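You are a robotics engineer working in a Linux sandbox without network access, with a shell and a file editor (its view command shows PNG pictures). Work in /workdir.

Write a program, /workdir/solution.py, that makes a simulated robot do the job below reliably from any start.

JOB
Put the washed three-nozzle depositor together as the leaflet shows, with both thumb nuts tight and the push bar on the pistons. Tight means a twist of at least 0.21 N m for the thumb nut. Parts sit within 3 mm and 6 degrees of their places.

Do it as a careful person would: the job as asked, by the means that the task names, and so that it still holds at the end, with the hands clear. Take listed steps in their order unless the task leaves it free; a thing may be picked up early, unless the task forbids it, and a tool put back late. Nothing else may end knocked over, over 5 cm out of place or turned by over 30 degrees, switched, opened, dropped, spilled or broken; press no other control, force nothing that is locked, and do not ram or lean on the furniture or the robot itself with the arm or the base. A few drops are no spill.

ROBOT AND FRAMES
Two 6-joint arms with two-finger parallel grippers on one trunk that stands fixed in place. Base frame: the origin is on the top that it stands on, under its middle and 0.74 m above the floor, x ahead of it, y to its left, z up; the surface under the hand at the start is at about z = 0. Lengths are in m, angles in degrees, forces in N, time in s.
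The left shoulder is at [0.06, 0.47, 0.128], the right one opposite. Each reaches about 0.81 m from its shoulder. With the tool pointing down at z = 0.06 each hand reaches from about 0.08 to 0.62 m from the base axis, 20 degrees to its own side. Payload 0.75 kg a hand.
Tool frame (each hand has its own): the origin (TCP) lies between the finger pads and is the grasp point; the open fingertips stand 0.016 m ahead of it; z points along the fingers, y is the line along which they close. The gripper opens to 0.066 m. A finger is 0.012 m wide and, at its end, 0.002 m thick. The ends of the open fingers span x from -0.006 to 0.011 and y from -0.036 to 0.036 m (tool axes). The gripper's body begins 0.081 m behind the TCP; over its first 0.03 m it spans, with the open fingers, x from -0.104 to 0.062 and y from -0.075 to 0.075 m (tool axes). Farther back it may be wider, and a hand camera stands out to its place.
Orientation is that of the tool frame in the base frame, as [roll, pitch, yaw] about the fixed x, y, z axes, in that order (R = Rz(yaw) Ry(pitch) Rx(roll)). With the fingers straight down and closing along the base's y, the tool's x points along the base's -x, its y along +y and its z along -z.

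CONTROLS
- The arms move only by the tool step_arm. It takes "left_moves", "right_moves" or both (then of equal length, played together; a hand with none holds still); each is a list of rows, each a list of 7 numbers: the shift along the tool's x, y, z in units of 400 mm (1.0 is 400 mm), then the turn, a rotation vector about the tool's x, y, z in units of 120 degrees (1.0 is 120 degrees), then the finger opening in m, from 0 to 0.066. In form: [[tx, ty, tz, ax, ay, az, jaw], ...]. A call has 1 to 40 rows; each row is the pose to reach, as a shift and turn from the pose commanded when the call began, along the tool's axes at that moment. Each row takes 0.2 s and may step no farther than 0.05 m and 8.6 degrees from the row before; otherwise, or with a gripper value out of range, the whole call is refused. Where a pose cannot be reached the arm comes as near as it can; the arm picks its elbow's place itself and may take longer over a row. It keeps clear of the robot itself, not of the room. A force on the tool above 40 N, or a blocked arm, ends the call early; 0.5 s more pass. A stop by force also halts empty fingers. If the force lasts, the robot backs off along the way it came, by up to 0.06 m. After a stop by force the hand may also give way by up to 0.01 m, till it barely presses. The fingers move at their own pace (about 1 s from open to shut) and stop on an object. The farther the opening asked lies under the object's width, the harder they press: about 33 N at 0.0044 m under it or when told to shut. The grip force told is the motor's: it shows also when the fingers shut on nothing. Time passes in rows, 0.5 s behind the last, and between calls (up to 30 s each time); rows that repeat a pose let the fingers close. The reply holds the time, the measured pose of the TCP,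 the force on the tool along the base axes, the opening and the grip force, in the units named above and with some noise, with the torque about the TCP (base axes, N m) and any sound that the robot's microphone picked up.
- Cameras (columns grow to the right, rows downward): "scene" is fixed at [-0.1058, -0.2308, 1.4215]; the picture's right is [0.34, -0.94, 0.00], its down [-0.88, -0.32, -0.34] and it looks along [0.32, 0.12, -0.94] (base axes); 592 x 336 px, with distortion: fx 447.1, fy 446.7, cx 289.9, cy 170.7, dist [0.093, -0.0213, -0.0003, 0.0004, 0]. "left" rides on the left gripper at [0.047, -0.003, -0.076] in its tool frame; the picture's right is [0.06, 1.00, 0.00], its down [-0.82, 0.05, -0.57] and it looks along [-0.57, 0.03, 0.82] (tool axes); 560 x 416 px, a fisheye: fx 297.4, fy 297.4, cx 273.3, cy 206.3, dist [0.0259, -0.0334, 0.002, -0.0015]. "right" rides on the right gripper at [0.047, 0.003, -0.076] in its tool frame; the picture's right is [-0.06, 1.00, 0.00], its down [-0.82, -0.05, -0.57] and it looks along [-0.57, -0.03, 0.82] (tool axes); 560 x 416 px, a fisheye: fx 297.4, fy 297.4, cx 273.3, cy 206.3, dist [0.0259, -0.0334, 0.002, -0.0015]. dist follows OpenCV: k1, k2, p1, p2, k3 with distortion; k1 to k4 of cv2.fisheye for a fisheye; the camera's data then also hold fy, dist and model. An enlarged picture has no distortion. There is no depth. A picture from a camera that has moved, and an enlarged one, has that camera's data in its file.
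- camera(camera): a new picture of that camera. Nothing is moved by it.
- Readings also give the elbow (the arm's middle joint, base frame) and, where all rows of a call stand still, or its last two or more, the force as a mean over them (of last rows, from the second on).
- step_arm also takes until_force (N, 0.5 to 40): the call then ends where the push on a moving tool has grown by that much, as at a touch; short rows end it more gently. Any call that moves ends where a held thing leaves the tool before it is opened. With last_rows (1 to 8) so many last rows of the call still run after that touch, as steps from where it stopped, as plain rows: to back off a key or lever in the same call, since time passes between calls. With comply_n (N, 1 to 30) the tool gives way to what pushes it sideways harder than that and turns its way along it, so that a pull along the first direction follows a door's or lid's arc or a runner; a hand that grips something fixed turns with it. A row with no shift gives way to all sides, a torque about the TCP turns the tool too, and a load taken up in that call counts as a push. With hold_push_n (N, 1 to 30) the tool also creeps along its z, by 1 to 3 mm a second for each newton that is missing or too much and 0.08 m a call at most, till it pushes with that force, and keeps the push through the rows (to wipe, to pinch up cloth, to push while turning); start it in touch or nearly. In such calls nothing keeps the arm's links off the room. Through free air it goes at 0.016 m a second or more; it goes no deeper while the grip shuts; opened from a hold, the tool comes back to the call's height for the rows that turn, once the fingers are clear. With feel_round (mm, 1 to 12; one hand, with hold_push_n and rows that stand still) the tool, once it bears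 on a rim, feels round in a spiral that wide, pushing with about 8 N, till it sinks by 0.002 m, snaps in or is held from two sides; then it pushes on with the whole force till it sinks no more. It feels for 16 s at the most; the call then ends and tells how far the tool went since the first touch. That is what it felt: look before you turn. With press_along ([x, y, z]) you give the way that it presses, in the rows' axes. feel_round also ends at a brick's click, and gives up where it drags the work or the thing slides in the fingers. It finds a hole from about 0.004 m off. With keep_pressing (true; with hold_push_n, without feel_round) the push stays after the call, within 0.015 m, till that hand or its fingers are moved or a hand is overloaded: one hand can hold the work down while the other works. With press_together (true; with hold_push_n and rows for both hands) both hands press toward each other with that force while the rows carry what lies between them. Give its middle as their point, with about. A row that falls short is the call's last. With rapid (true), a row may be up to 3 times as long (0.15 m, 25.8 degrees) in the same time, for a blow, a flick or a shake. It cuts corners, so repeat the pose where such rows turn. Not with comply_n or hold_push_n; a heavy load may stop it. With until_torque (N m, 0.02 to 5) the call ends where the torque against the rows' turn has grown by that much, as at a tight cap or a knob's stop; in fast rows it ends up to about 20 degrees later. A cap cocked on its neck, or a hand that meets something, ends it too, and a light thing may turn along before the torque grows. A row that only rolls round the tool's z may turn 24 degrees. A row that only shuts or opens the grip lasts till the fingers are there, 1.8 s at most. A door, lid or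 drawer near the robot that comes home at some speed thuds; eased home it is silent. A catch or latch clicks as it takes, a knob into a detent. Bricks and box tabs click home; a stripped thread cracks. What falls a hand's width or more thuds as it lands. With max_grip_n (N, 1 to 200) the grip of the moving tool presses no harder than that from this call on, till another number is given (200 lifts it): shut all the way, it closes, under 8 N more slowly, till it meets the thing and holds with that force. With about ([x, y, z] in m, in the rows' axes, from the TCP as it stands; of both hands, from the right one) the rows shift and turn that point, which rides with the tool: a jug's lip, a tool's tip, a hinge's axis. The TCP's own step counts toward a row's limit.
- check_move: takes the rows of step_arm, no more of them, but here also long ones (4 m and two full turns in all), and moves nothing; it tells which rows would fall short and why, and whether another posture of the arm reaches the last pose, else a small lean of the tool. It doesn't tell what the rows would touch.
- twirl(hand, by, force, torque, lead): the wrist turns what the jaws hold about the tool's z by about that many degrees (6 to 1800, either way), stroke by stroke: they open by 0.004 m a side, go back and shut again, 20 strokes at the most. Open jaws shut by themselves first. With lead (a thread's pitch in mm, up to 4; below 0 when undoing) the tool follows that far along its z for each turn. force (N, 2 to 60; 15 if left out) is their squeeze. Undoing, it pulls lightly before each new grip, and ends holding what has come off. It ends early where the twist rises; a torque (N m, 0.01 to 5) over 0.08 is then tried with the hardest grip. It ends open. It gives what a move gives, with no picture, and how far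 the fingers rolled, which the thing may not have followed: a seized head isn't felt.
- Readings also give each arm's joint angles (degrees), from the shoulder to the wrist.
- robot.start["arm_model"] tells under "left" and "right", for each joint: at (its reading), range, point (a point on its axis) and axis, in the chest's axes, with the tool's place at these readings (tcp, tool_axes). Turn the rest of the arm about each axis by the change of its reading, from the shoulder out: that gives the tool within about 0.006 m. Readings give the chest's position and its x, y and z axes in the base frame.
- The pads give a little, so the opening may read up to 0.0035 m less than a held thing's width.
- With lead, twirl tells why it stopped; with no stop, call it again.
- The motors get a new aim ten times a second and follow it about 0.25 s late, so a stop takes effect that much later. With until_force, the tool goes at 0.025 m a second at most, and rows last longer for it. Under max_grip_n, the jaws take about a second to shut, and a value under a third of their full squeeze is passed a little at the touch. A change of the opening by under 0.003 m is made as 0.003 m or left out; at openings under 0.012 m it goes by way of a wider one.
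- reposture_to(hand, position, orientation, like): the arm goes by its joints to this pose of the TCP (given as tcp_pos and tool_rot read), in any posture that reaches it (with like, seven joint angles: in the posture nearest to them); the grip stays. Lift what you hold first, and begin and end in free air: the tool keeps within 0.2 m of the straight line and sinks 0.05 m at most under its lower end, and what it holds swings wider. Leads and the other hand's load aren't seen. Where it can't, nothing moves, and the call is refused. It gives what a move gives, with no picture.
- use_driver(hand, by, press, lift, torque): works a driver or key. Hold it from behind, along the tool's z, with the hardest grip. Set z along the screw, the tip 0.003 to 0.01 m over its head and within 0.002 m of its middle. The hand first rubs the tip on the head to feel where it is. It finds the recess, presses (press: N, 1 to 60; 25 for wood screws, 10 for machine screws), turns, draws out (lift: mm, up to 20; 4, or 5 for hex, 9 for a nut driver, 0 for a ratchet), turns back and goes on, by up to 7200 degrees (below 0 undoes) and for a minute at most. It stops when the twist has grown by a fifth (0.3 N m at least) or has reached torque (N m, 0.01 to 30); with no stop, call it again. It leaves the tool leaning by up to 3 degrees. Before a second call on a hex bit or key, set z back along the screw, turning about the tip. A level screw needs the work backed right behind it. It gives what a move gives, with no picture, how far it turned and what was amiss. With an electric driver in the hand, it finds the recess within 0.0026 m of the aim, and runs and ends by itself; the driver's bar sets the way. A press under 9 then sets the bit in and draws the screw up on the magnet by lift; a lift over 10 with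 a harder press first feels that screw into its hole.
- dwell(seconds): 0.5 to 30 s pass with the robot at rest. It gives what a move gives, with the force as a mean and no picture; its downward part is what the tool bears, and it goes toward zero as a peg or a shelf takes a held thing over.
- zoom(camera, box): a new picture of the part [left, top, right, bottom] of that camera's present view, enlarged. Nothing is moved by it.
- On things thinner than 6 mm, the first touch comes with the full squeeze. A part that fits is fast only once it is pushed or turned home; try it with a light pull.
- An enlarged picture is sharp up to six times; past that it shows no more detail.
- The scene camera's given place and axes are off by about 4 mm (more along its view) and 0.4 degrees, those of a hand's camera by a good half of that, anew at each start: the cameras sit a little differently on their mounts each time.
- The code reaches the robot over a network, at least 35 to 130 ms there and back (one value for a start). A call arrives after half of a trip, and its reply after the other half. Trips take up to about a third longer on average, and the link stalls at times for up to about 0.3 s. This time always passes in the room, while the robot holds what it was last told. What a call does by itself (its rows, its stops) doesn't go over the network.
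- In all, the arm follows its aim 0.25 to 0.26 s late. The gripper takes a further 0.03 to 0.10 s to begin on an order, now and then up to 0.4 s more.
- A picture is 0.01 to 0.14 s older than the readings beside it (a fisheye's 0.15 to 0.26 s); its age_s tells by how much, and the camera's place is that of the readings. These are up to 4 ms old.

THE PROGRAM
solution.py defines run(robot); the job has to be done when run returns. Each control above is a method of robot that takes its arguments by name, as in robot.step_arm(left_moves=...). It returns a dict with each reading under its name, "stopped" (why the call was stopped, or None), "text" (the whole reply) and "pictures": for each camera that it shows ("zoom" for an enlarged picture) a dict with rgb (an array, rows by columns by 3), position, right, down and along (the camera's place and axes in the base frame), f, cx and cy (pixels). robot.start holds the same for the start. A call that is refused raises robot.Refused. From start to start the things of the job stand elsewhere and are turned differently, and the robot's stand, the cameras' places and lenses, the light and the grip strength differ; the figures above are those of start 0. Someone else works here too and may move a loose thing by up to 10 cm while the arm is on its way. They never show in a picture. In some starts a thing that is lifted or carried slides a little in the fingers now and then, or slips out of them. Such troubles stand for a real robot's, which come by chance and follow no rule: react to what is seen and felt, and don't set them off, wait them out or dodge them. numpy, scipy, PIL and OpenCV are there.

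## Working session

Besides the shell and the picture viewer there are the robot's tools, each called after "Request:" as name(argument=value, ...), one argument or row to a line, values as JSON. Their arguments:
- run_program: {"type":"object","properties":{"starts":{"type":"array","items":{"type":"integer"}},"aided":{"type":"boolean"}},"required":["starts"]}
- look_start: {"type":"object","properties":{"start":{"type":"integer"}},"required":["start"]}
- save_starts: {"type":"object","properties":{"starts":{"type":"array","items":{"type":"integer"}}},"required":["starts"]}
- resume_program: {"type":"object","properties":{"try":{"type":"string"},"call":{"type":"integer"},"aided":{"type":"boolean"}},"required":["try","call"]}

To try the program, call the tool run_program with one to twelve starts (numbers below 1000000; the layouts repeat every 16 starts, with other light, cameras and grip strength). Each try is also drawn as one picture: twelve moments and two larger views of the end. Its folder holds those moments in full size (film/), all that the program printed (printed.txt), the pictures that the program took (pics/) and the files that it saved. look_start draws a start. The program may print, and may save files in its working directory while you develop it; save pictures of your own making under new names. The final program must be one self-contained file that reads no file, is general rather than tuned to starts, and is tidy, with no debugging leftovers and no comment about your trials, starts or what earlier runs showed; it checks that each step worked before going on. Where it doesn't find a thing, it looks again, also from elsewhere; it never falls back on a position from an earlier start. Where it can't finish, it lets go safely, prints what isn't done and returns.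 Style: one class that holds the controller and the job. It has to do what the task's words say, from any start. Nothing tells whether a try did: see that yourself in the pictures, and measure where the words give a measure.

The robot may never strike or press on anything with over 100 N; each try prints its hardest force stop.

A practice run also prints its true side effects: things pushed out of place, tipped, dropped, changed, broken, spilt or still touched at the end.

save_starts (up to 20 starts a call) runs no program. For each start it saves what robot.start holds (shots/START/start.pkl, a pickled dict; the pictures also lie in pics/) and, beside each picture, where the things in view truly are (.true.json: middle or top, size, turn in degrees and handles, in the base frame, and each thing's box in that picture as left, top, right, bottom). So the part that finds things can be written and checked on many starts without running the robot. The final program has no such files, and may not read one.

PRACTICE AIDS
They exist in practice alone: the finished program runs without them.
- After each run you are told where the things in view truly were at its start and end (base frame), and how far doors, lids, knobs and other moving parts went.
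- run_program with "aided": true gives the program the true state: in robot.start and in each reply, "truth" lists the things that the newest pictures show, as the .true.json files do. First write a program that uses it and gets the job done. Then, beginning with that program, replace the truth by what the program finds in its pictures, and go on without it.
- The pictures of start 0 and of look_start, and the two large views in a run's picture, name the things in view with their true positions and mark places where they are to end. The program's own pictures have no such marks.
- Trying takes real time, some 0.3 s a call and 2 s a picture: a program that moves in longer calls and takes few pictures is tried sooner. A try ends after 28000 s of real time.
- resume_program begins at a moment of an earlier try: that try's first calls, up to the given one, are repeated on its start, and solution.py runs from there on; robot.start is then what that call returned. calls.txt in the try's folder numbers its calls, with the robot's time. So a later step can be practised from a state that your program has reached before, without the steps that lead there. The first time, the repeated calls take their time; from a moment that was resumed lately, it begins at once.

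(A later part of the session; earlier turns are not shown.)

```bash
cd /workdir && cat dev/i_find.py; cat dev/z_dev.py dev/x_lib.py dev/x_r.py
```

```text
    # ------------------------------------------------------------ finding things

    def stand_over(self, point):
        """Have a free hand look down at a point, from another side than of late; gives its arm, or None if neither can."""
        point = np.clip(point, (0.02, -0.5, 0), (0.6, 0.56, 0.15))
        used = [way for spot, way in self.looks[-30:] if np.linalg.norm((spot - point)[:2]) < 0.05]
        tilt, heading, roll = np.radians(box((2, 15, 30, 42), range(0, 360, 30), range(0, 360, 30))).T
        R = about(Z, heading) @ about(Y, -tilt) @ about(Z, roll - heading) @ DOWN
        tools = poses(point + R[..., 2] * (OVERLOOK - point[2]) / R[:, 2:, 2] - R[..., 0] * 0.047, R)
        cost = 1.5 * tilt ** 2 + 0.3 * np.sin(roll) ** 2 + sum(2 * np.exp(-((R[..., 2] - way) ** 2).sum(axis=1) / 0.12) for way in used)
        best = Record(cost=np.inf, arm=None)
        for arm in [arm for arm in self.arms if not arm.held]:
            q = self.joints(arm, tools)
            total = cost + 0.3 * strain(q) + 0.1 * np.abs(q - arm.q).sum(axis=1) + 0.3 * arm.parked
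            few = np.argsort(total)[:250]
            total = total[few] + np.where(self.clearance(arm, q[few], hand_balls(WIDE_OPEN), 0.02).min(axis=1) < 1, np.inf, 0)
            if total.min() < best.cost:
                k = few[total.argmin()]
                best = Record(cost=total.min(), arm=arm, q=q[k], way=R[k, :, 2])
        if best.arm:
            self.looks.append((point, best.way))
            best.arm.jaw = WIDE_OPEN * MM
            self.travel(best.arm, best.q)
        return best.arm

    def overview(self, arm):
        """A picture of all that the fingers don't hide."""
        return self.view(arm, apply(self.where(arm.camera), 0.3 * np.array(box((-0.72, 0.72), (-1.5, -0.06), (1,)))), 0)

    def sight(self, view):
        """What a view shows that isn't known yet, once the landmarks in it have told where its camera was."""
        arm = view.arm
        self.recall(view)
        for thing in [thing for thing in self.things if thing.form.name in LANDMARKS]:
            self.measure(view, arm, thing, (0,) if self.frame else (0, 0.1 * ARM_ERROR, ARM_ERROR), arm)
        self.measure(view, arm, arm.hand)
        sight = sight_of(view, self.where(arm.camera), [(self.where(arm), arm.hand.form.solids), (np.eye(4), MAST.solids + BASES.solids)])
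        for thing in self.things:
            explain(sight, self.where(thing), thing.form)
        return sight

    def scene(self):
        return [(self.where(thing), thing.form) for thing in self.things]

    def missing(self, form):
        return KINDS[form].count - sum(thing.form is form for thing in self.things)

    def study(self, views):
        """Search the views for whatever is missing: large things first, and among the rest always the surest."""
        for forms, sure in ((DRAINERS, -1), ((LEAFLET, FRAME), 0), (PARTS, 0.6), (PARTS, 0.5), (PARTS, 0)):
            sights, found = [self.sight(view) for view in views if any(map(self.missing, forms))], {}
            while sights:
                for form in forms:
                    if self.missing(form) and form not in found:
                        found[form] = [each for each in search(form, sights, self.scene(), self.rng, self.phantoms)[:1] if each.merit > sure]
                if not any(found.values()):
                    break
                best = max(sum(found.values(), []), key=lambda each: each.merit)
                self.adopt(best)
                for sight in sights:
                    explain(sight, best.fit.pose, best.form)
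                found = {form: each for form, each in found.items()
                         if not each or gaps(apply(each[0].pose, form.corners), best.pose, best.form, 0.02).min() > 0.01}
        self.rest()

    def adopt(self, found):
        form, T = found.form, found.fit.pose
        if form in DRAINERS:
            view = found.sights[0].view
            self.recall(view)
            found.fit.seen_at = self.where(view.arm.camera) @ inverse(found.sights[0].camera) @ found.fit.seen_at
            self.absorb(view.arm, self.new_thing(form, found.pose, spread_of((20, 20, 0.1), (0.03, 0.03, 5))), found.fit)
        elif form in FURNITURE:
            thing = self.new_thing(form, flat_pose(*T[:2, 3], yaw_of(T)), spread_of((2, 2, 0.1), (0.03, 0.03, 1)))
            self.frame = thing if form is FRAME else self.frame
        else:
            self.new_thing(form, T, spread_of(2, 4) if found.free else spread_of((1.5, 1.5, 0.5), (0.2, 0.2, 1.5)))

    def review(self, views, thing):
        """If a large thing doesn't show where it was, search for it nearby."""
        supports = []
        for view in views:
            self.recall(view)
            supports.append(self.measure(view, view.arm, thing, self.slacks(thing)))
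        if not any(supports) or max(filter(None, supports)) > SEEN:
            return
        self.things.remove(thing)
        found = search(thing.form, [self.sight(view) for view in views], self.scene(), self.rng)
        self.things.append(thing)
        if found and found[0].fit.support > SEEN and np.linalg.norm((found[0].fit.pose - thing.pose)[:2, 3]) < 0.15:
            T = found[0].fit.pose
            turned_round = thing.form is FRAME and T[:3, 0] @ thing.pose[:3, 0] < 0
            self.assume(thing, flat_pose(*T[:2, 3], yaw_of(T) + np.pi * turned_round), spread_of((3, 3, 0.1), (0.03, 0.03, 1.5)))

    def overviews(self, points):
        return [self.overview(arm) for arm in map(self.stand_over, points) if arm]

    def survey(self, near=None):
        """Look round afresh near a point, and while that leaves something missing, over the whole table and at what is unexplained."""
        views, followed = [], []
        for spots in [SPOTS if near is None else [near * (1, 1, 0)] * 3, SPOTS, SPOTS]:
            views += self.overviews(spots)
            for thing in [thing for thing in self.things if thing.form.name not in LANDMARKS and thing.parent is None]:
                if spots is SPOTS or thing.form in PARTS and np.linalg.norm((self.where(thing)[:3, 3] - near)[:2]) < 0.15:
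                    self.forget(thing)
            for thing in [thing for thing in self.things if thing.form in FURNITURE]:
                self.review(views, thing)
            self.study(views)
            for _ in range(4 if spots is SPOTS else 1):
                if (lead := self.lead(views, followed)) is not None:
                    followed.append(lead)
                    self.study(self.overviews([lead] * 3))
            if not any(map(self.missing, KINDS)):
                return
        if not self.frame:
            raise Setback("the frame can't be found")
        if self.missing(NUT):
            self.search_shade(views)

    def lead(self, views, followed):
        """The place, apart from those followed up already, where the colours most suggest a missing part; None if there is none."""
        if not self.frame or not any(map(self.missing, PARTS)):
            return None
        sights = [self.sight(view) for view in views]
        hints = [found for form in filter(self.missing, PARTS) for found in colour_search(form, sights, self.scene(), self.rng)]
        self.rest()
        for found in sorted(hints, key=lambda each: -each.area * each.fill):
            middle = apply(found.pose, Z * found.form.height / 2)
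            if found.fill > 0.2 and borne(found.form, found.pose, self.scene()) and all(np.linalg.norm(middle - old) > 0.06 for old in followed):
                return middle
        return None

    def search_shade(self, views):
        """In deep shade, as under the rack, a nut shows its colour but no edges."""
        for found in colour_search(NUT, [self.sight(view) for view in views], self.scene(), self.rng):
            if found.pose[2, 2] > 0.999 and found.fill > (0.2 if self.overhung(NUT, found.pose) else 0.55):
                self.new_thing(NUT, found.pose, spread_of(3, 4))
                break
        self.rest()

    def find_tilt(self, view, arm, nut):
        """A nut's outline is much the same at any tilt, so it is tried at many."""
        camera, T, _ = self.seen_from(arm, nut)
        sights, middle = [Record(view=view, camera=camera, bodies=self.bodies(arm, nut))], apply(T, Z * NUT_MIDDLE)
        guesses = [T] + [pose(middle, turn(Z * heading) @ turn(Y * tilt * DEG)) @ pose(-Z * NUT_MIDDLE)
                         for tilt, count in ((0, 1), (25, 6), (50, 9), (80, 12), (115, 9), (150, 5), (180, 1))
                         for heading in np.arange(count) * 2 * np.pi / count]
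        best = Record(support=0, pose=T)
        for guess in guesses:
            to_origin = carried(middle, guess[:3, 3])
            found = fit(sights, guess, to_origin @ spread_of(2.5, 8) @ to_origin.T, NUT, self.rng)
            if found and found.support > best.support:
                best = found
        if best.support > WELL_SEEN:
            self.assume(nut, axial_pose(best.pose[:3, 3], best.pose[:3, 2]), spread_of(1, 1.5))


# ================================================================ development only
import pickle, os, time, traceback
def one_thread():
    import ctypes
    cv2.setNumThreads(1)
        for n in ('openblas_set_num_threads','openblas_set_num_threads64_','scipy_openblas_set_num_threads64_','scipy_openblas_set_num_threads'):
            try: getattr(ctypes.CDLL(l),n)(1)
            except Exception: pass
try: one_thread()
except Exception: pass
np.set_printoptions(suppress=True, linewidth=200, precision=2)
SHAPES={'depositor frame':FRAME,'depositor nozzle':NOZZLE,'depositor barrel':BARREL,'depositor piston':PISTON,'clamp plate':PLATE,'push bar':BAR,'thumb nut':NUT,'barrel drainer':LEFT_DRAINER,'piston drainer':RIGHT_DRAINER,'depositor leaflet':LEAFLET}
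GRIPID={id(g):(n,k) for n in GRIPS for k,g in enumerate(GRIPS[n])}
def true_pose(t):
    R=turn(Z*t['yaw']*DEG)@turn(X*t['tilt']*DEG); return pose(np.array(t['centre'])-R[:,2]*t['size'][2]/2,R)
LOG=open('log.txt','w'); REC=open('rec.pkl','wb')
def log(*a,**k): print(*a,file=LOG,flush=True)
class Spy:
    def __init__(s,r): s.r=r; s.start=r.start; s.Refused=r.Refused; s.n=0; s.last=r.start; s.truth=r.start.get('truth'); s.clock=0
    def __getattr__(s,name):
        def call(**k):
            s.n+=1; out=getattr(s.r,name)(**k); s.last=out; s.clock=out.get('clock',s.clock)
            if out.get('pictures'): s.picture=list(out['pictures'].values())[0]; s.truth=out.get('truth')
            if out.get('stopped') or 'sound' in out['text'] or 'short' in out['text'] or name=='twirl':
                log(f'  [{s.n}] {name}:',' | '.join(l for l in out['text'].split('\n') if not l.startswith(('left_','right_','chest','left joints','right joints','clock','truth')))[:600])
            return out
        return call
class Dev(DepositorJob):
    def __init__(s,robot):
        s.shot=None; s.t0=time.time(); s.cpu0=time.process_time(); os.makedirs('v',exist_ok=True)
        if 'scene' in (robot.start.get('pictures') or {}): super().__init__(Spy(robot))
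        else: s.robot=Spy(robot)
    def say(s,*a): log(f'[{s.robot.n} t{s.robot.clock:.0f} r{time.time()-s.t0:.0f} c{time.process_time()-s.cpu0:.0f}]',*a,flush=True)
    def flush(s):
        if s.shot is None: return
        n,arm,v,p,items,cam,notes=s.shot; s.shot=None
        im=p['rgb'].copy(); bodies=[(T,f.solids) for T,f in items]
        for T,f in items:
            at=project(v,cam,apply(T,f.edges[visible_edges(v,cam,T,f.edges,bodies,pitch=6,most=500),:3]))[0]
            for x,y in at: cv2.circle(im,(int(x*16),int(y*16)),12,(0,255,0),-1,cv2.LINE_AA,4)
        cv2.imwrite(f'v/{n:04d}.jpg',im[...,::-1],[1,85])
        pickle.dump(dict({k:x for k,x in p.items() if k!='rgb'},n=n,hand=arm,items=[(T,f.name) for T,f in items],cam=cam,truth=s.robot.truth,**s.extra,jpg=cv2.imencode('.jpg',p['rgb'][...,::-1],[1,96])[1]),open(f'v/{n:04d}.pkl','wb'))
        log(f'  view {n} {arm} f{v.f:.0f}',' '.join(notes),flush=True)
    def note_view(s,arm,text=None):
        n,a,v,p,_,_,notes=s.shot
        s.shot=(n,a,v,p,[(s.where(t),t.form) for t in s.things+[arm.hand]],s.where(arm.camera),notes+([text] if text else []))
        s.extra=dict(q=arm.q,errors=arm.errors.copy(),opening=arm.opening,tool=s.where(arm),mount=arm.camera.pose,held=arm.held and arm.held.form.name)
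    def view(s,arm,*a,**k):
        s.flush(); v=super().view(arm,*a,**k); s.shot=(s.robot.n,arm.name,v,s.robot.picture,None,None,[]); s.note_view(arm); return v
    def take(s,reply): s.flush(); return super().take(reply)
    def send(s,arm,moves,**o):
        r=super().send(arm,moves,**o); l=s.robot.last
        pickle.dump(dict(n=s.robot.n,arm=arm.name,aim=arm.aim,q=arm.q,F=arm.force,M=l[arm.name+'_ft_torque'],stopped=r,o=o),REC); REC.flush()
        if 'hold_push_n' in o: log('  ',l['text'].split('clock')[0][:400],[x for x in l['text'].split('\n') if not x.startswith(('left','right','chest','clock','truth'))])
        return r
    def measure(s,view,arm,thing,*a,**k):
        rel=lambda: inverse(s.where(arm.camera))@s.where(thing)
        before=rel(); r=super().measure(view,arm,thing,*a,**k); after=rel()
        if r is not None and s.shot and s.shot[2] is view:
            rot=angle(before[:3,2],after[:3,2]) if thing.form.round else np.linalg.norm(step_between(before,after)[3:])
            s.note_view(arm,f'{thing.form.name[:8]}:{r:.2f}({np.linalg.norm(after[:3,3]-before[:3,3])*1e3:.1f},{rot/DEG:.1f})')
        return r
    def versus(s,thing):
        T=s.where(thing); c=T[:3,3]+T[:3,2]*thing.form.height/2
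        ts=[t for t in s.robot.truth or [] if t['name'] in SHAPES and SHAPES[t['name']].name==thing.form.name]
        if not ts: return ''
        t=min(ts,key=lambda t:np.linalg.norm(c-t['centre'])); return f"{thing.form.name} est {c*1e3} tilt {angle(T[:3,2],Z)/DEG:.1f} yaw {yaw_of(T)/DEG:.1f} true {t['centre']} tilt {t['tilt']} yaw {t['yaw']}"
    def save(s,name='state.pkl'):
        s.flush(); d={k:v for k,v in s.__dict__.items() if k not in('robot','shot','t0','cpu0','extra')}
        P=pickle.Pickler(open(name,'wb')); P.persistent_id=lambda o: 'Record' if o is Record else GRIPID[id(o)] if id(o) in GRIPID else o.name if isinstance(o,Record) and hasattr(o,'edges') and (o.name=='hand' or o in SHAPES.values()) else None; P.dump(d); s.say('saved',name)
    def load(s,name):
        U=type('U',(pickle.Unpickler,),{'find_class':lambda u,m,n:Record if n in('SimpleNamespace','Record') else pickle.Unpickler.find_class(u,m,n)})(open(name,'rb')); U.persistent_load=lambda n:Record if n=='Record' else GRIPS[n[0]][n[1]] if isinstance(n,tuple) else {f.name:f for f in list(SHAPES.values())+[hand_shape(66)]}[n]; s.phantoms=[]; s.__dict__.update(U.load()); [vars(t).setdefault('leeway',1) for t in s.nodes]; s.take(s.robot.start)
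    def survey(s,near=None):
        s.say('SURVEY',None if near is None else near*1e3); s.seen_truth={}
        super().survey(near); s.say('surveyed; missing',[f.name for f in KINDS if s.missing(f)])
    def overview(s,arm):
        v=super().overview(arm); s.seen_truth.update({(t['name'],tuple(np.round(t['centre'],2))):t for t in s.robot.truth or []}); return v
    def adopt(s,c):
        super().adopt(c); form=c.form; t=s.things[-1]; T=s.where(t); m=apply(T,Z*form.height/2)
        ts=[x for x in s.seen_truth.values() if SHAPES.get(x['name']) is form]; x=min(ts,key=lambda x:np.linalg.norm(m-x['centre']),default=None)
        log('  found %s %s tilt %.0f sup %.2f fill %.2f'%(form.name,np.round(m*1e3).astype(int),angle(T[:3,2],Z)/DEG,c.fit.support,c.fill),x and '| off %.0f tilt %.0f'%(np.linalg.norm(m-x['centre'])*1e3,x['tilt']))
    def line(s,arm,goal,*a,**k):
        r=super().line(arm,goal,*a,**k); p=getattr(s,'tracing',None)
        if p: LOG.write('(%.1f %.1f %.1f|%d) '%(*(inverse(s.place(p.seat))@s.where(p.thing))[:3,3]*1e3,arm.force[2]))
        return r
    def pass_over(s,arm,goal):
        s.lacks=[]
        try: super().pass_over(arm,goal)
        finally:
            if min(s.lacks)>0 or len(s.lacks)>8: s.say('LACK %.2f'%min(s.lacks),len(s.lacks),arm.held and arm.held.form.name)
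    def lack_of_room(s,*a): s.lacks.append(super().lack_of_room(*a)); return s.lacks[-1]
    def reach_in(s,arm,T): s.say('REACH_IN',arm.name,arm.jaw,T[:3,3]*1e3,T[:3,2]); super().reach_in(arm,T)
    def lead(s,*a):
        p=super().lead(*a)
        if p is not None: s.say('LEAD',p*1e3)
        return p
    def lower(s,p):
        s.tracing=p
        try: super().lower(p)
        finally: s.tracing=None
        s.say('lowered %.1f'%(s.height(p)*1e3),'elbow %.0f'%(p.arm.q[2]/DEG))
    def pick(s,p):
        s.say('PICK',p.thing.form.name,p.arm.name,'tilt %.0f'%(p.grip.tilt/DEG),'z %.0f'%(apply(p.grip.tool,p.grip.pinch)[2]*1e3),'cost %.2f'%getattr(p,'cost',0),'from',p.stance[:3,3]*1e3,'%.0f'%(angle(p.stance[:3,2],Z)/DEG),'to',s.place(p.seat)[:3,3]*1e3,'' if p.seat.on_frame else 'TABLE %.0f'%(yaw_of(p.seat.pose)/DEG))
        r=super().pick(p); s.say('picked',r,p.arm.opening); return r
    def check_seat(s,seat,t,arm=None):
        try: return super().check_seat(seat,t,arm)
        finally: s.say('SEAT',seat.thing is t,s.versus(t))
    def recover(s):
        try: super().recover()
        except Exception as e: s.say('SETBACK in recover',repr(e)); raise
    def slide_frame(s,p): super().slide_frame(p); s.say(s.versus(s.frame),'awk',s.awkwardness(s.where(s.frame)[None]))
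    def stroke(s,arm,seat,first,by,force,**o):
        r=super().stroke(arm,seat,first,by,force,**o); s.say('stroke',arm.name,'%.0f of %.0f gap %.1f twist %.2f w %.1f'%((arm.q[5]-first)/DEG,by/DEG,seat.thing.pose[2,3]*1e3-150,arm.twist,arm.opening*1e3),s.versus(seat.thing).split('true')[-1]); return r
    def steady_twist(s,arm): a=arm.twist; r=super().steady_twist(arm); LOG.write('tw %.0f %.2f %.2f; '%(arm.q[5]/DEG,a,r)); return r
    def persist(s,step):
        def logged():
            try: step()
            except Exception as e: s.say('SETBACK',repr(e)); s.save(f'sb{s.robot.n}.pkl'); raise
        r=super().persist(logged); s.stepno=getattr(s,'stepno',0)+1; s.save(f'step{s.stepno}.pkl'); return r
def aim(s,arm,x,y,z=0.3,yaw=0,pitch=0):
    T=pose((x,y,z),turn(Z*yaw*DEG)@turn(-Y*pitch*DEG)@DOWN); s.travel(arm,s.joints(arm,T))
def of(s,form): return [t for t in s.things if t.form.name==form.name]
def run(robot):
    s=Dev(robot)
    try: main(s)
    except Exception: log(traceback.format_exc()); s.flush()
def resume(s,path):
    s.load(path); k=s.stepno; steps=s.steps; s.steps=lambda:steps()[k:]; Dev.steps=lambda s:DepositorJob.steps(s)[k:]; del s.steps; s.assemble()
CASES={52:('037',438),53:('037',233),51:('037',173),50:('037',519),57:('037',716),55:('037',653)}
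def main(s):
    import re
    st=int(re.search(r'start(\d+)',os.getcwd())[1]); run,n=CASES[st]
    s.load(f'/workdir/runs/{run}_start{st}/sb{n}.pkl'); s.mishaps=s.mishaps+s.tried; s.tried=[]
    for x in s.seats: x.safe=[r[4] for r in LEAFLET_STEPS if r[0] is x.form][0]*MM
    step=s.steps()[s.stepno][1]; first=[1]
    def again():
        if first: first.pop(); raise Setback('resumed')
        step()
    print('done',s.persist(again)); s.persist(s.stand_clear)
```

```bash
cd /workdir; cat dev/c_vision.py
```

```text
ctx8: study has merit tiers, per-arm fit groups; run 031 = first whole job with vision survey
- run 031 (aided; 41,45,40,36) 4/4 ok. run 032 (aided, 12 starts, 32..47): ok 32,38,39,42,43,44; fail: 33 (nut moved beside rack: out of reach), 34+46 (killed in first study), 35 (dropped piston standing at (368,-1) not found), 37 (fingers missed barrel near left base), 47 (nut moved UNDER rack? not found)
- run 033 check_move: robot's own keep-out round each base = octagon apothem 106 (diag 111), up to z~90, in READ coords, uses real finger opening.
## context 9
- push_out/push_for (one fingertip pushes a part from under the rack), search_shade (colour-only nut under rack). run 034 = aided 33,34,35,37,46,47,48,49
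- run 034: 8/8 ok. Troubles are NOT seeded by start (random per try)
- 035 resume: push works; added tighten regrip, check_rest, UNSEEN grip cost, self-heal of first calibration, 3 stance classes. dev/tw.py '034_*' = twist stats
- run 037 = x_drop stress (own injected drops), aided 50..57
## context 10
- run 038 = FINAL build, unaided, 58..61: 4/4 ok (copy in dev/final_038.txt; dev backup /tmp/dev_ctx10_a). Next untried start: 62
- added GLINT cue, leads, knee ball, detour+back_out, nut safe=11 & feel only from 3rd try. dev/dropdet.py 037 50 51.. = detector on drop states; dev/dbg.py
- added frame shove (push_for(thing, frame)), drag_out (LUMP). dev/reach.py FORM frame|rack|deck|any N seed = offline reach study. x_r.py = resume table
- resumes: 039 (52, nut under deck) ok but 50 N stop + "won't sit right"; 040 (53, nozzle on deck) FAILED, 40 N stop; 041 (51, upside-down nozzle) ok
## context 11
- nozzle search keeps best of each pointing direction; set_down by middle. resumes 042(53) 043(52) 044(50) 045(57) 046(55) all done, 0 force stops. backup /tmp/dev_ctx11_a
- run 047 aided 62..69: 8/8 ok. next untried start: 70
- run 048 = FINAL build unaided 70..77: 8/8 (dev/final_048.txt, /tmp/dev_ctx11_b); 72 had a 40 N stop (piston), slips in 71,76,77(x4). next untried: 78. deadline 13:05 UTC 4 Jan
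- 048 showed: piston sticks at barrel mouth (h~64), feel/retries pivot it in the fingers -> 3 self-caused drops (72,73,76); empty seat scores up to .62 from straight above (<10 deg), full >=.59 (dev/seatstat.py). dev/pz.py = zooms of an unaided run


# ---------------------------------------------------------------- pictures

INKS = np.array([[0, 0, 0], [0.7, -1.4, 0.7], [-0.6, 0, 0.6], [-1 / 3, -1 / 3, -1 / 3], [0.1, -1.1, 0.1]], np.float32)


def view_of(picture):
    """An enlarged (pinhole) picture, brought to a common brightness."""
    rgb = picture["rgb"].astype(np.float32)
    rgb *= 170 / np.clip(np.percentile(rgb[::4, ::4].mean(axis=2), 85), 90, 230)
    return Record(rgb=cv2.GaussianBlur(rgb, (0, 0), 0.8), f=picture["f"], fields={},
                  centre=np.array([picture["cx"], picture["cy"]]) - 0.5, size=np.array(rgb.shape[1::-1]))


def project(view, camera, points):
    local = (points - camera[:3, 3]) @ camera[:3, :3]
    return local[..., :2] / np.maximum(local[..., 2:], 1e-4) * view.f + view.centre, local[..., 2]


def rays(view, camera, pixels):
    pixels = np.asarray(pixels, float)
    return unit(np.concatenate([(pixels - view.centre) / view.f, np.ones_like(pixels[..., :1])], -1)) @ camera[:3, :3].T


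def blocked(eye, points, bodies):
    """Which points are hidden from the eye by the solids of these (pose, solids) pairs."""
    hidden = np.zeros(len(points), bool)
    for T, solids in bodies:
        start = (eye - T[:3, 3]) @ T[:3, :3]
        span = (points - eye) @ T[:3, :3]
        length = np.linalg.norm(span, axis=1)
        way = span / length[:, None]
        for part in solids:
            to_centre = part.centre - start
            near = np.flatnonzero(~hidden & (to_centre @ to_centre - (way @ to_centre).clip(0) ** 2 < part.radius ** 2))
            if not len(near):
                continue
            rate = way[near] @ part.planes[:, :3].T
            rate[np.abs(rate) < 1e-9] = 1e-9
            at = -(part.planes[:, :3] @ start + part.planes[:, 3] + 0.3 * MM) / rate
            enter = np.where(rate < 0, at, 0).max(axis=1)
            leave = np.minimum(np.where(rate > 0, at, 9).min(axis=1), length[near] - 2 * MM)
            hit = enter < leave
            for x, y, radius in part.holes:
                hit &= np.maximum(*(np.linalg.norm(start[:2] + way[near, :2] * t[:, None] - (x, y), axis=1)
                                    for t in (enter, leave))) > radius + 0.3 * MM
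            hidden[near[hit]] = True
    return hidden


def visible_edges(view, camera, T, edges, bodies, pitch=5.0, most=420):
    """The rows of an edge table that show in the view, thinned out."""
    sight = unit((camera[:3, 3] - T[:3, 3]) @ T[:3, :3] - edges[:, :3])
    f1, f2 = (sight * edges[:, 6:9]).sum(axis=1), (sight * edges[:, 9:12]).sum(axis=1)
    shows = edges[:, 16].astype(int)
    index = np.flatnonzero((f1 * f2 < 0) & (shows & OUTLINE > 0) | (np.minimum(f1, f2) > 0.1) & (shows & CREASE > 0))
    points = apply(T, edges[index, :3])
    at, depth = project(view, camera, points)
    keep = (depth > 0.01) & (at > 3).all(axis=1) & (at < view.size - 4).all(axis=1)
    keep[keep] = ~blocked(camera[:3, 3], points[keep], bodies)
    index, at = index[keep], at[keep]
    length = np.linalg.norm(project(view, camera, apply(T, edges[index, :3] + edges[index, 3:6]))[0] - at, axis=1)
    share = np.minimum(length / max(pitch, length.sum() / most), 1)
    return index[np.diff(np.floor(np.cumsum(share) + 0.5), prepend=0) > 0]


def edge_normals(view, camera, T, rows):
    """Places, pixels and outward normals in the picture of edge rows."""
    points = apply(T, rows[:, :3])
    at = project(view, camera, points)[0]
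    along = unit(project(view, camera, points + 0.01 * rows[:, 3:6] @ T[:3, :3].T)[0] - at)
    out = project(view, camera, points + 0.1 * MM * rows[:, 12:15] @ T[:3, :3].T)[0] - at
    normal = along[:, ::-1] * [1, -1]
    return points, at, normal * np.where((normal * out).sum(axis=1) < 0, -1, 1)[:, None]


def direction_fields(view, blur):
    """For the plain, red and blue inks, at half size: where edges run which way, as cosine and sine of twice the angle."""
    if 0 not in view.fields:
        gx, gy = (cv2.Sobel(view.rgb, cv2.CV_32F, *order, scale=1 / 8) for order in ((1, 0), (0, 1)))
        mean = np.full(3, 1 / 3, np.float32)
        products = [((gx * gx) @ mean, (gx * gy) @ mean, (gy * gy) @ mean)]
        products += [(x * x, x * y, y * y) for x, y in ((gx @ mix, gy @ mix) for mix in INKS[[RED, BLUE]])]
        view.fields[0] = [cv2.resize(np.dstack([xx - yy, 2 * xy]) / (xx + yy + 30)[..., None], None, fx=0.5, fy=0.5,
                                     interpolation=cv2.INTER_AREA) for xx, xy, yy in products]
    if blur not in view.fields:
        padded = [cv2.copyMakeBorder(cv2.GaussianBlur(layer, (0, 0), blur / 2), 1, 1, 1, 1, cv2.BORDER_CONSTANT, value=0)
                  for layer in view.fields[0]]
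        view.fields[blur] = np.stack(padded) * np.float32(np.hypot(1, blur / 2))
    return view.fields[blur]


def edge_agreement(view, pixels, normal, ink, blur):
    """How well edges of the picture lie at the pixels (..., n, 2) and across the normals."""
    fields = direction_fields(view, blur)
    rows, columns = fields.shape[1:3]
    u = np.clip(pixels[..., 0] * 0.5 + 1.25, 0, columns - 1).astype(np.int32)
    v = np.clip(pixels[..., 1] * 0.5 + 1.25, 0, rows - 1).astype(np.int32)
    found = fields.reshape(-1, 2).view(np.complex64)[:, 0].take((np.where(ink > BLUE, ANY, ink) * rows + v) * columns + u)
    nx, ny = normal[..., 0].astype(np.float32), normal[..., 1].astype(np.float32)
    return found.real * (nx * nx - ny * ny) + found.imag * (2 * nx * ny)


def edge_profiles(view, at, normal, ink, reach):
    """Strength of an edge of the right ink at each step along the normals, and its exact place where it peaks."""
    steps = np.arange(-reach - 2, reach + 3, dtype=np.float32)
    line = at[:, None] + normal[:, None] * steps[:, None]
    along = normal[:, None, ::-1] * [1, -1]
    colour = sum(cv2.remap(view.rgb, (line + k * along).astype(np.float32), None, cv2.INTER_LINEAR,
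                           borderMode=cv2.BORDER_REPLICATE) for k in (-1.5, 0, 1.5)) / 3
    change = (colour[:, 2:] - colour[:, :-2]) / 2
    strength = np.where((ink == ANY)[:, None], np.sqrt((change ** 2).mean(axis=2)),
                        -np.einsum("nsc,nc->ns", change, INKS[ink]))
    before, here, after = strength[:, :-2], strength[:, 1:-1], strength[:, 2:]
    peak = (here > before) & (here >= after) & (here > 1.2)
    place = steps[2:-2] + np.where(peak, 0.5 * (before - after) / np.minimum(before - 2 * here + after, -1e-6), 0)
    return np.where(peak, here ** 2 / (here ** 2 + 16), 0), place


def pixel_rates(view, camera, origin, points):
    """How the pixels of points move (n, 2, 6) with a step of the body that carries them."""
    local = (points - camera[:3, 3]) @ camera[:3, :3]
    slope = local[:, :2] / local[:, 2:]
    shift = (camera[:3, :2].T - slope[:, :, None] * camera[:3, 2]) * (view.f / local[:, 2, None, None])
    return np.concatenate([shift, np.cross((points - origin)[:, None], shift)], axis=2)


def root_of(covariance):
    values, vectors = np.linalg.eigh(covariance)
    return vectors * np.sqrt(values.clip(1e-14))


def searched(shown, T, root, rng):
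    """The likeliest pose round T, as a step in units of the root of its covariance."""
    layers, across = [], []
    for view, camera, rows in shown:
        points, at, normal = edge_normals(view, camera, T, rows)
        rates = (pixel_rates(view, camera, T[:3, 3], points) @ root).astype(np.float32)
        layers.append((view, at.astype(np.float32), rates.reshape(-1, 6).T, normal, rows[:, 15].astype(np.int32)))
        across.extend(np.einsum("na,nak->nk", normal, rates))
    stiffness = np.transpose(across) @ across / len(across)
    spread = np.sqrt(np.trace(stiffness))
    if spread < 1.2:
        return np.zeros(6)
    tries = rng.normal(size=(int(np.clip(spread * 150, 500, 5000)), 6)) * 1.2
    for blur in [blur for blur in (10, 10, 5, 5) if blur < 0.8 * spread] + [2.5, 2.5]:
        score = sum(edge_agreement(view, at + (tries.astype(np.float32) @ rates).reshape(len(tries), -1, 2), normal, ink, blur).sum(axis=1)
                    for view, at, rates, normal, ink in layers) / len(across) - 0.004 * (tries ** 2).sum(axis=1)
        best = tries[np.argsort(-score)[:int(6 * blur)]]
        scatter = root_of(np.linalg.inv(stiffness / (0.4 * blur) ** 2 + 4 * np.eye(6)))
        children = np.repeat(best, 24, axis=0)
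        tries = np.vstack([best, children + rng.normal(size=children.shape) @ scatter.T])
    return best[0]


def edge_misses(view, camera, rows, T, rough, reach, sigma):
    """For edge rows of a shape at T: how sure the nearest edge of the picture is, how far off, and how that steps."""
    points, at, normal = edge_normals(view, camera, T, rows)
    rough = rough * view.f / np.median(project(view, camera, points)[1])
    sigma = np.hypot(sigma, rough)
    strength, place = edge_profiles(view, at, normal, rows[:, 15].astype(int), reach + int(2 * rough))
    weights = strength * np.exp(-0.5 * (place / sigma) ** 2)
    rates = np.einsum("na,nak->nk", normal, pixel_rates(view, camera, T[:3, 3], points))
    return np.column_stack([weights.max(axis=1), place[np.arange(len(rows)), weights.argmax(axis=1)] / sigma, rates / sigma])


def fit(sights, guess, covariance, form, rng):
    """The pose of a shape in one or more sights, from a guess of that covariance; None if too little of it shows."""
    def edges_shown(T, most):
        picked = [visible_edges(each.view, each.camera, T, form.edges, each.bodies + [(T, form.solids)], most=most) for each in sights]
        return [(each.view, each.camera, form.edges[index]) for each, index in zip(sights, picked) if len(index) >= 10]

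    shown = edges_shown(guess, 140 / np.sqrt(len(sights)))
    if not shown:
        return None
    root = root_of(covariance)
    step = searched(shown, guess, root, rng)
    for reach, sigma, anew in ((6, 3.0, True), (4, 2.0, False), (3, 1.2, True), (3, 1.0, False), (3, 0.9, False)):
        T = nudged(guess, root @ step)
        shown = edges_shown(T, 400) if anew else shown
        if not shown:
            return None
        misses = np.vstack([edge_misses(*each, T, form.rough, reach, sigma) for each in shown])
        weight, miss, rates = misses[:, 0], misses[:, 1], misses[:, 2:]
        information, pull = (rates.T * weight / 2) @ rates, (rates.T * weight / 2) @ miss
        step = step + np.linalg.solve(root.T @ information @ root + np.eye(6), root.T @ pull - step)
    return Record(pose=nudged(guess, root @ step), seen_at=T, information=information, pull=pull, support=weight.mean(), count=len(weight))


def camera_pose(picture):
    u, _, vt = np.linalg.svd(np.column_stack([picture["right"], picture["down"], picture["along"]]))
    return pose(picture["position"], u @ vt)


def zoom_box(lens, middle, half):
    """A strip of a fisheye picture whose enlargement, a square as wide as the strip, is that window of slopes."""
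    ends = np.array([middle - (half, 0), middle + (half, 0)])
    radius = np.maximum(np.linalg.norm(ends, axis=1, keepdims=True), 1e-6)
    pixels = ends / radius * np.arctan(radius) * lens["f"] + (lens["cx"], lens["cy"])
    height, width = lens["rgb"].shape[:2]
    row = np.clip(pixels[:, 1].mean(), 12, height - 12)
    left = np.clip(pixels[0, 0], 0, width - 100)
    return [int(left), int(row - 12), int(np.clip(pixels[1, 0], left + 100, width)), int(row + 12)]
```

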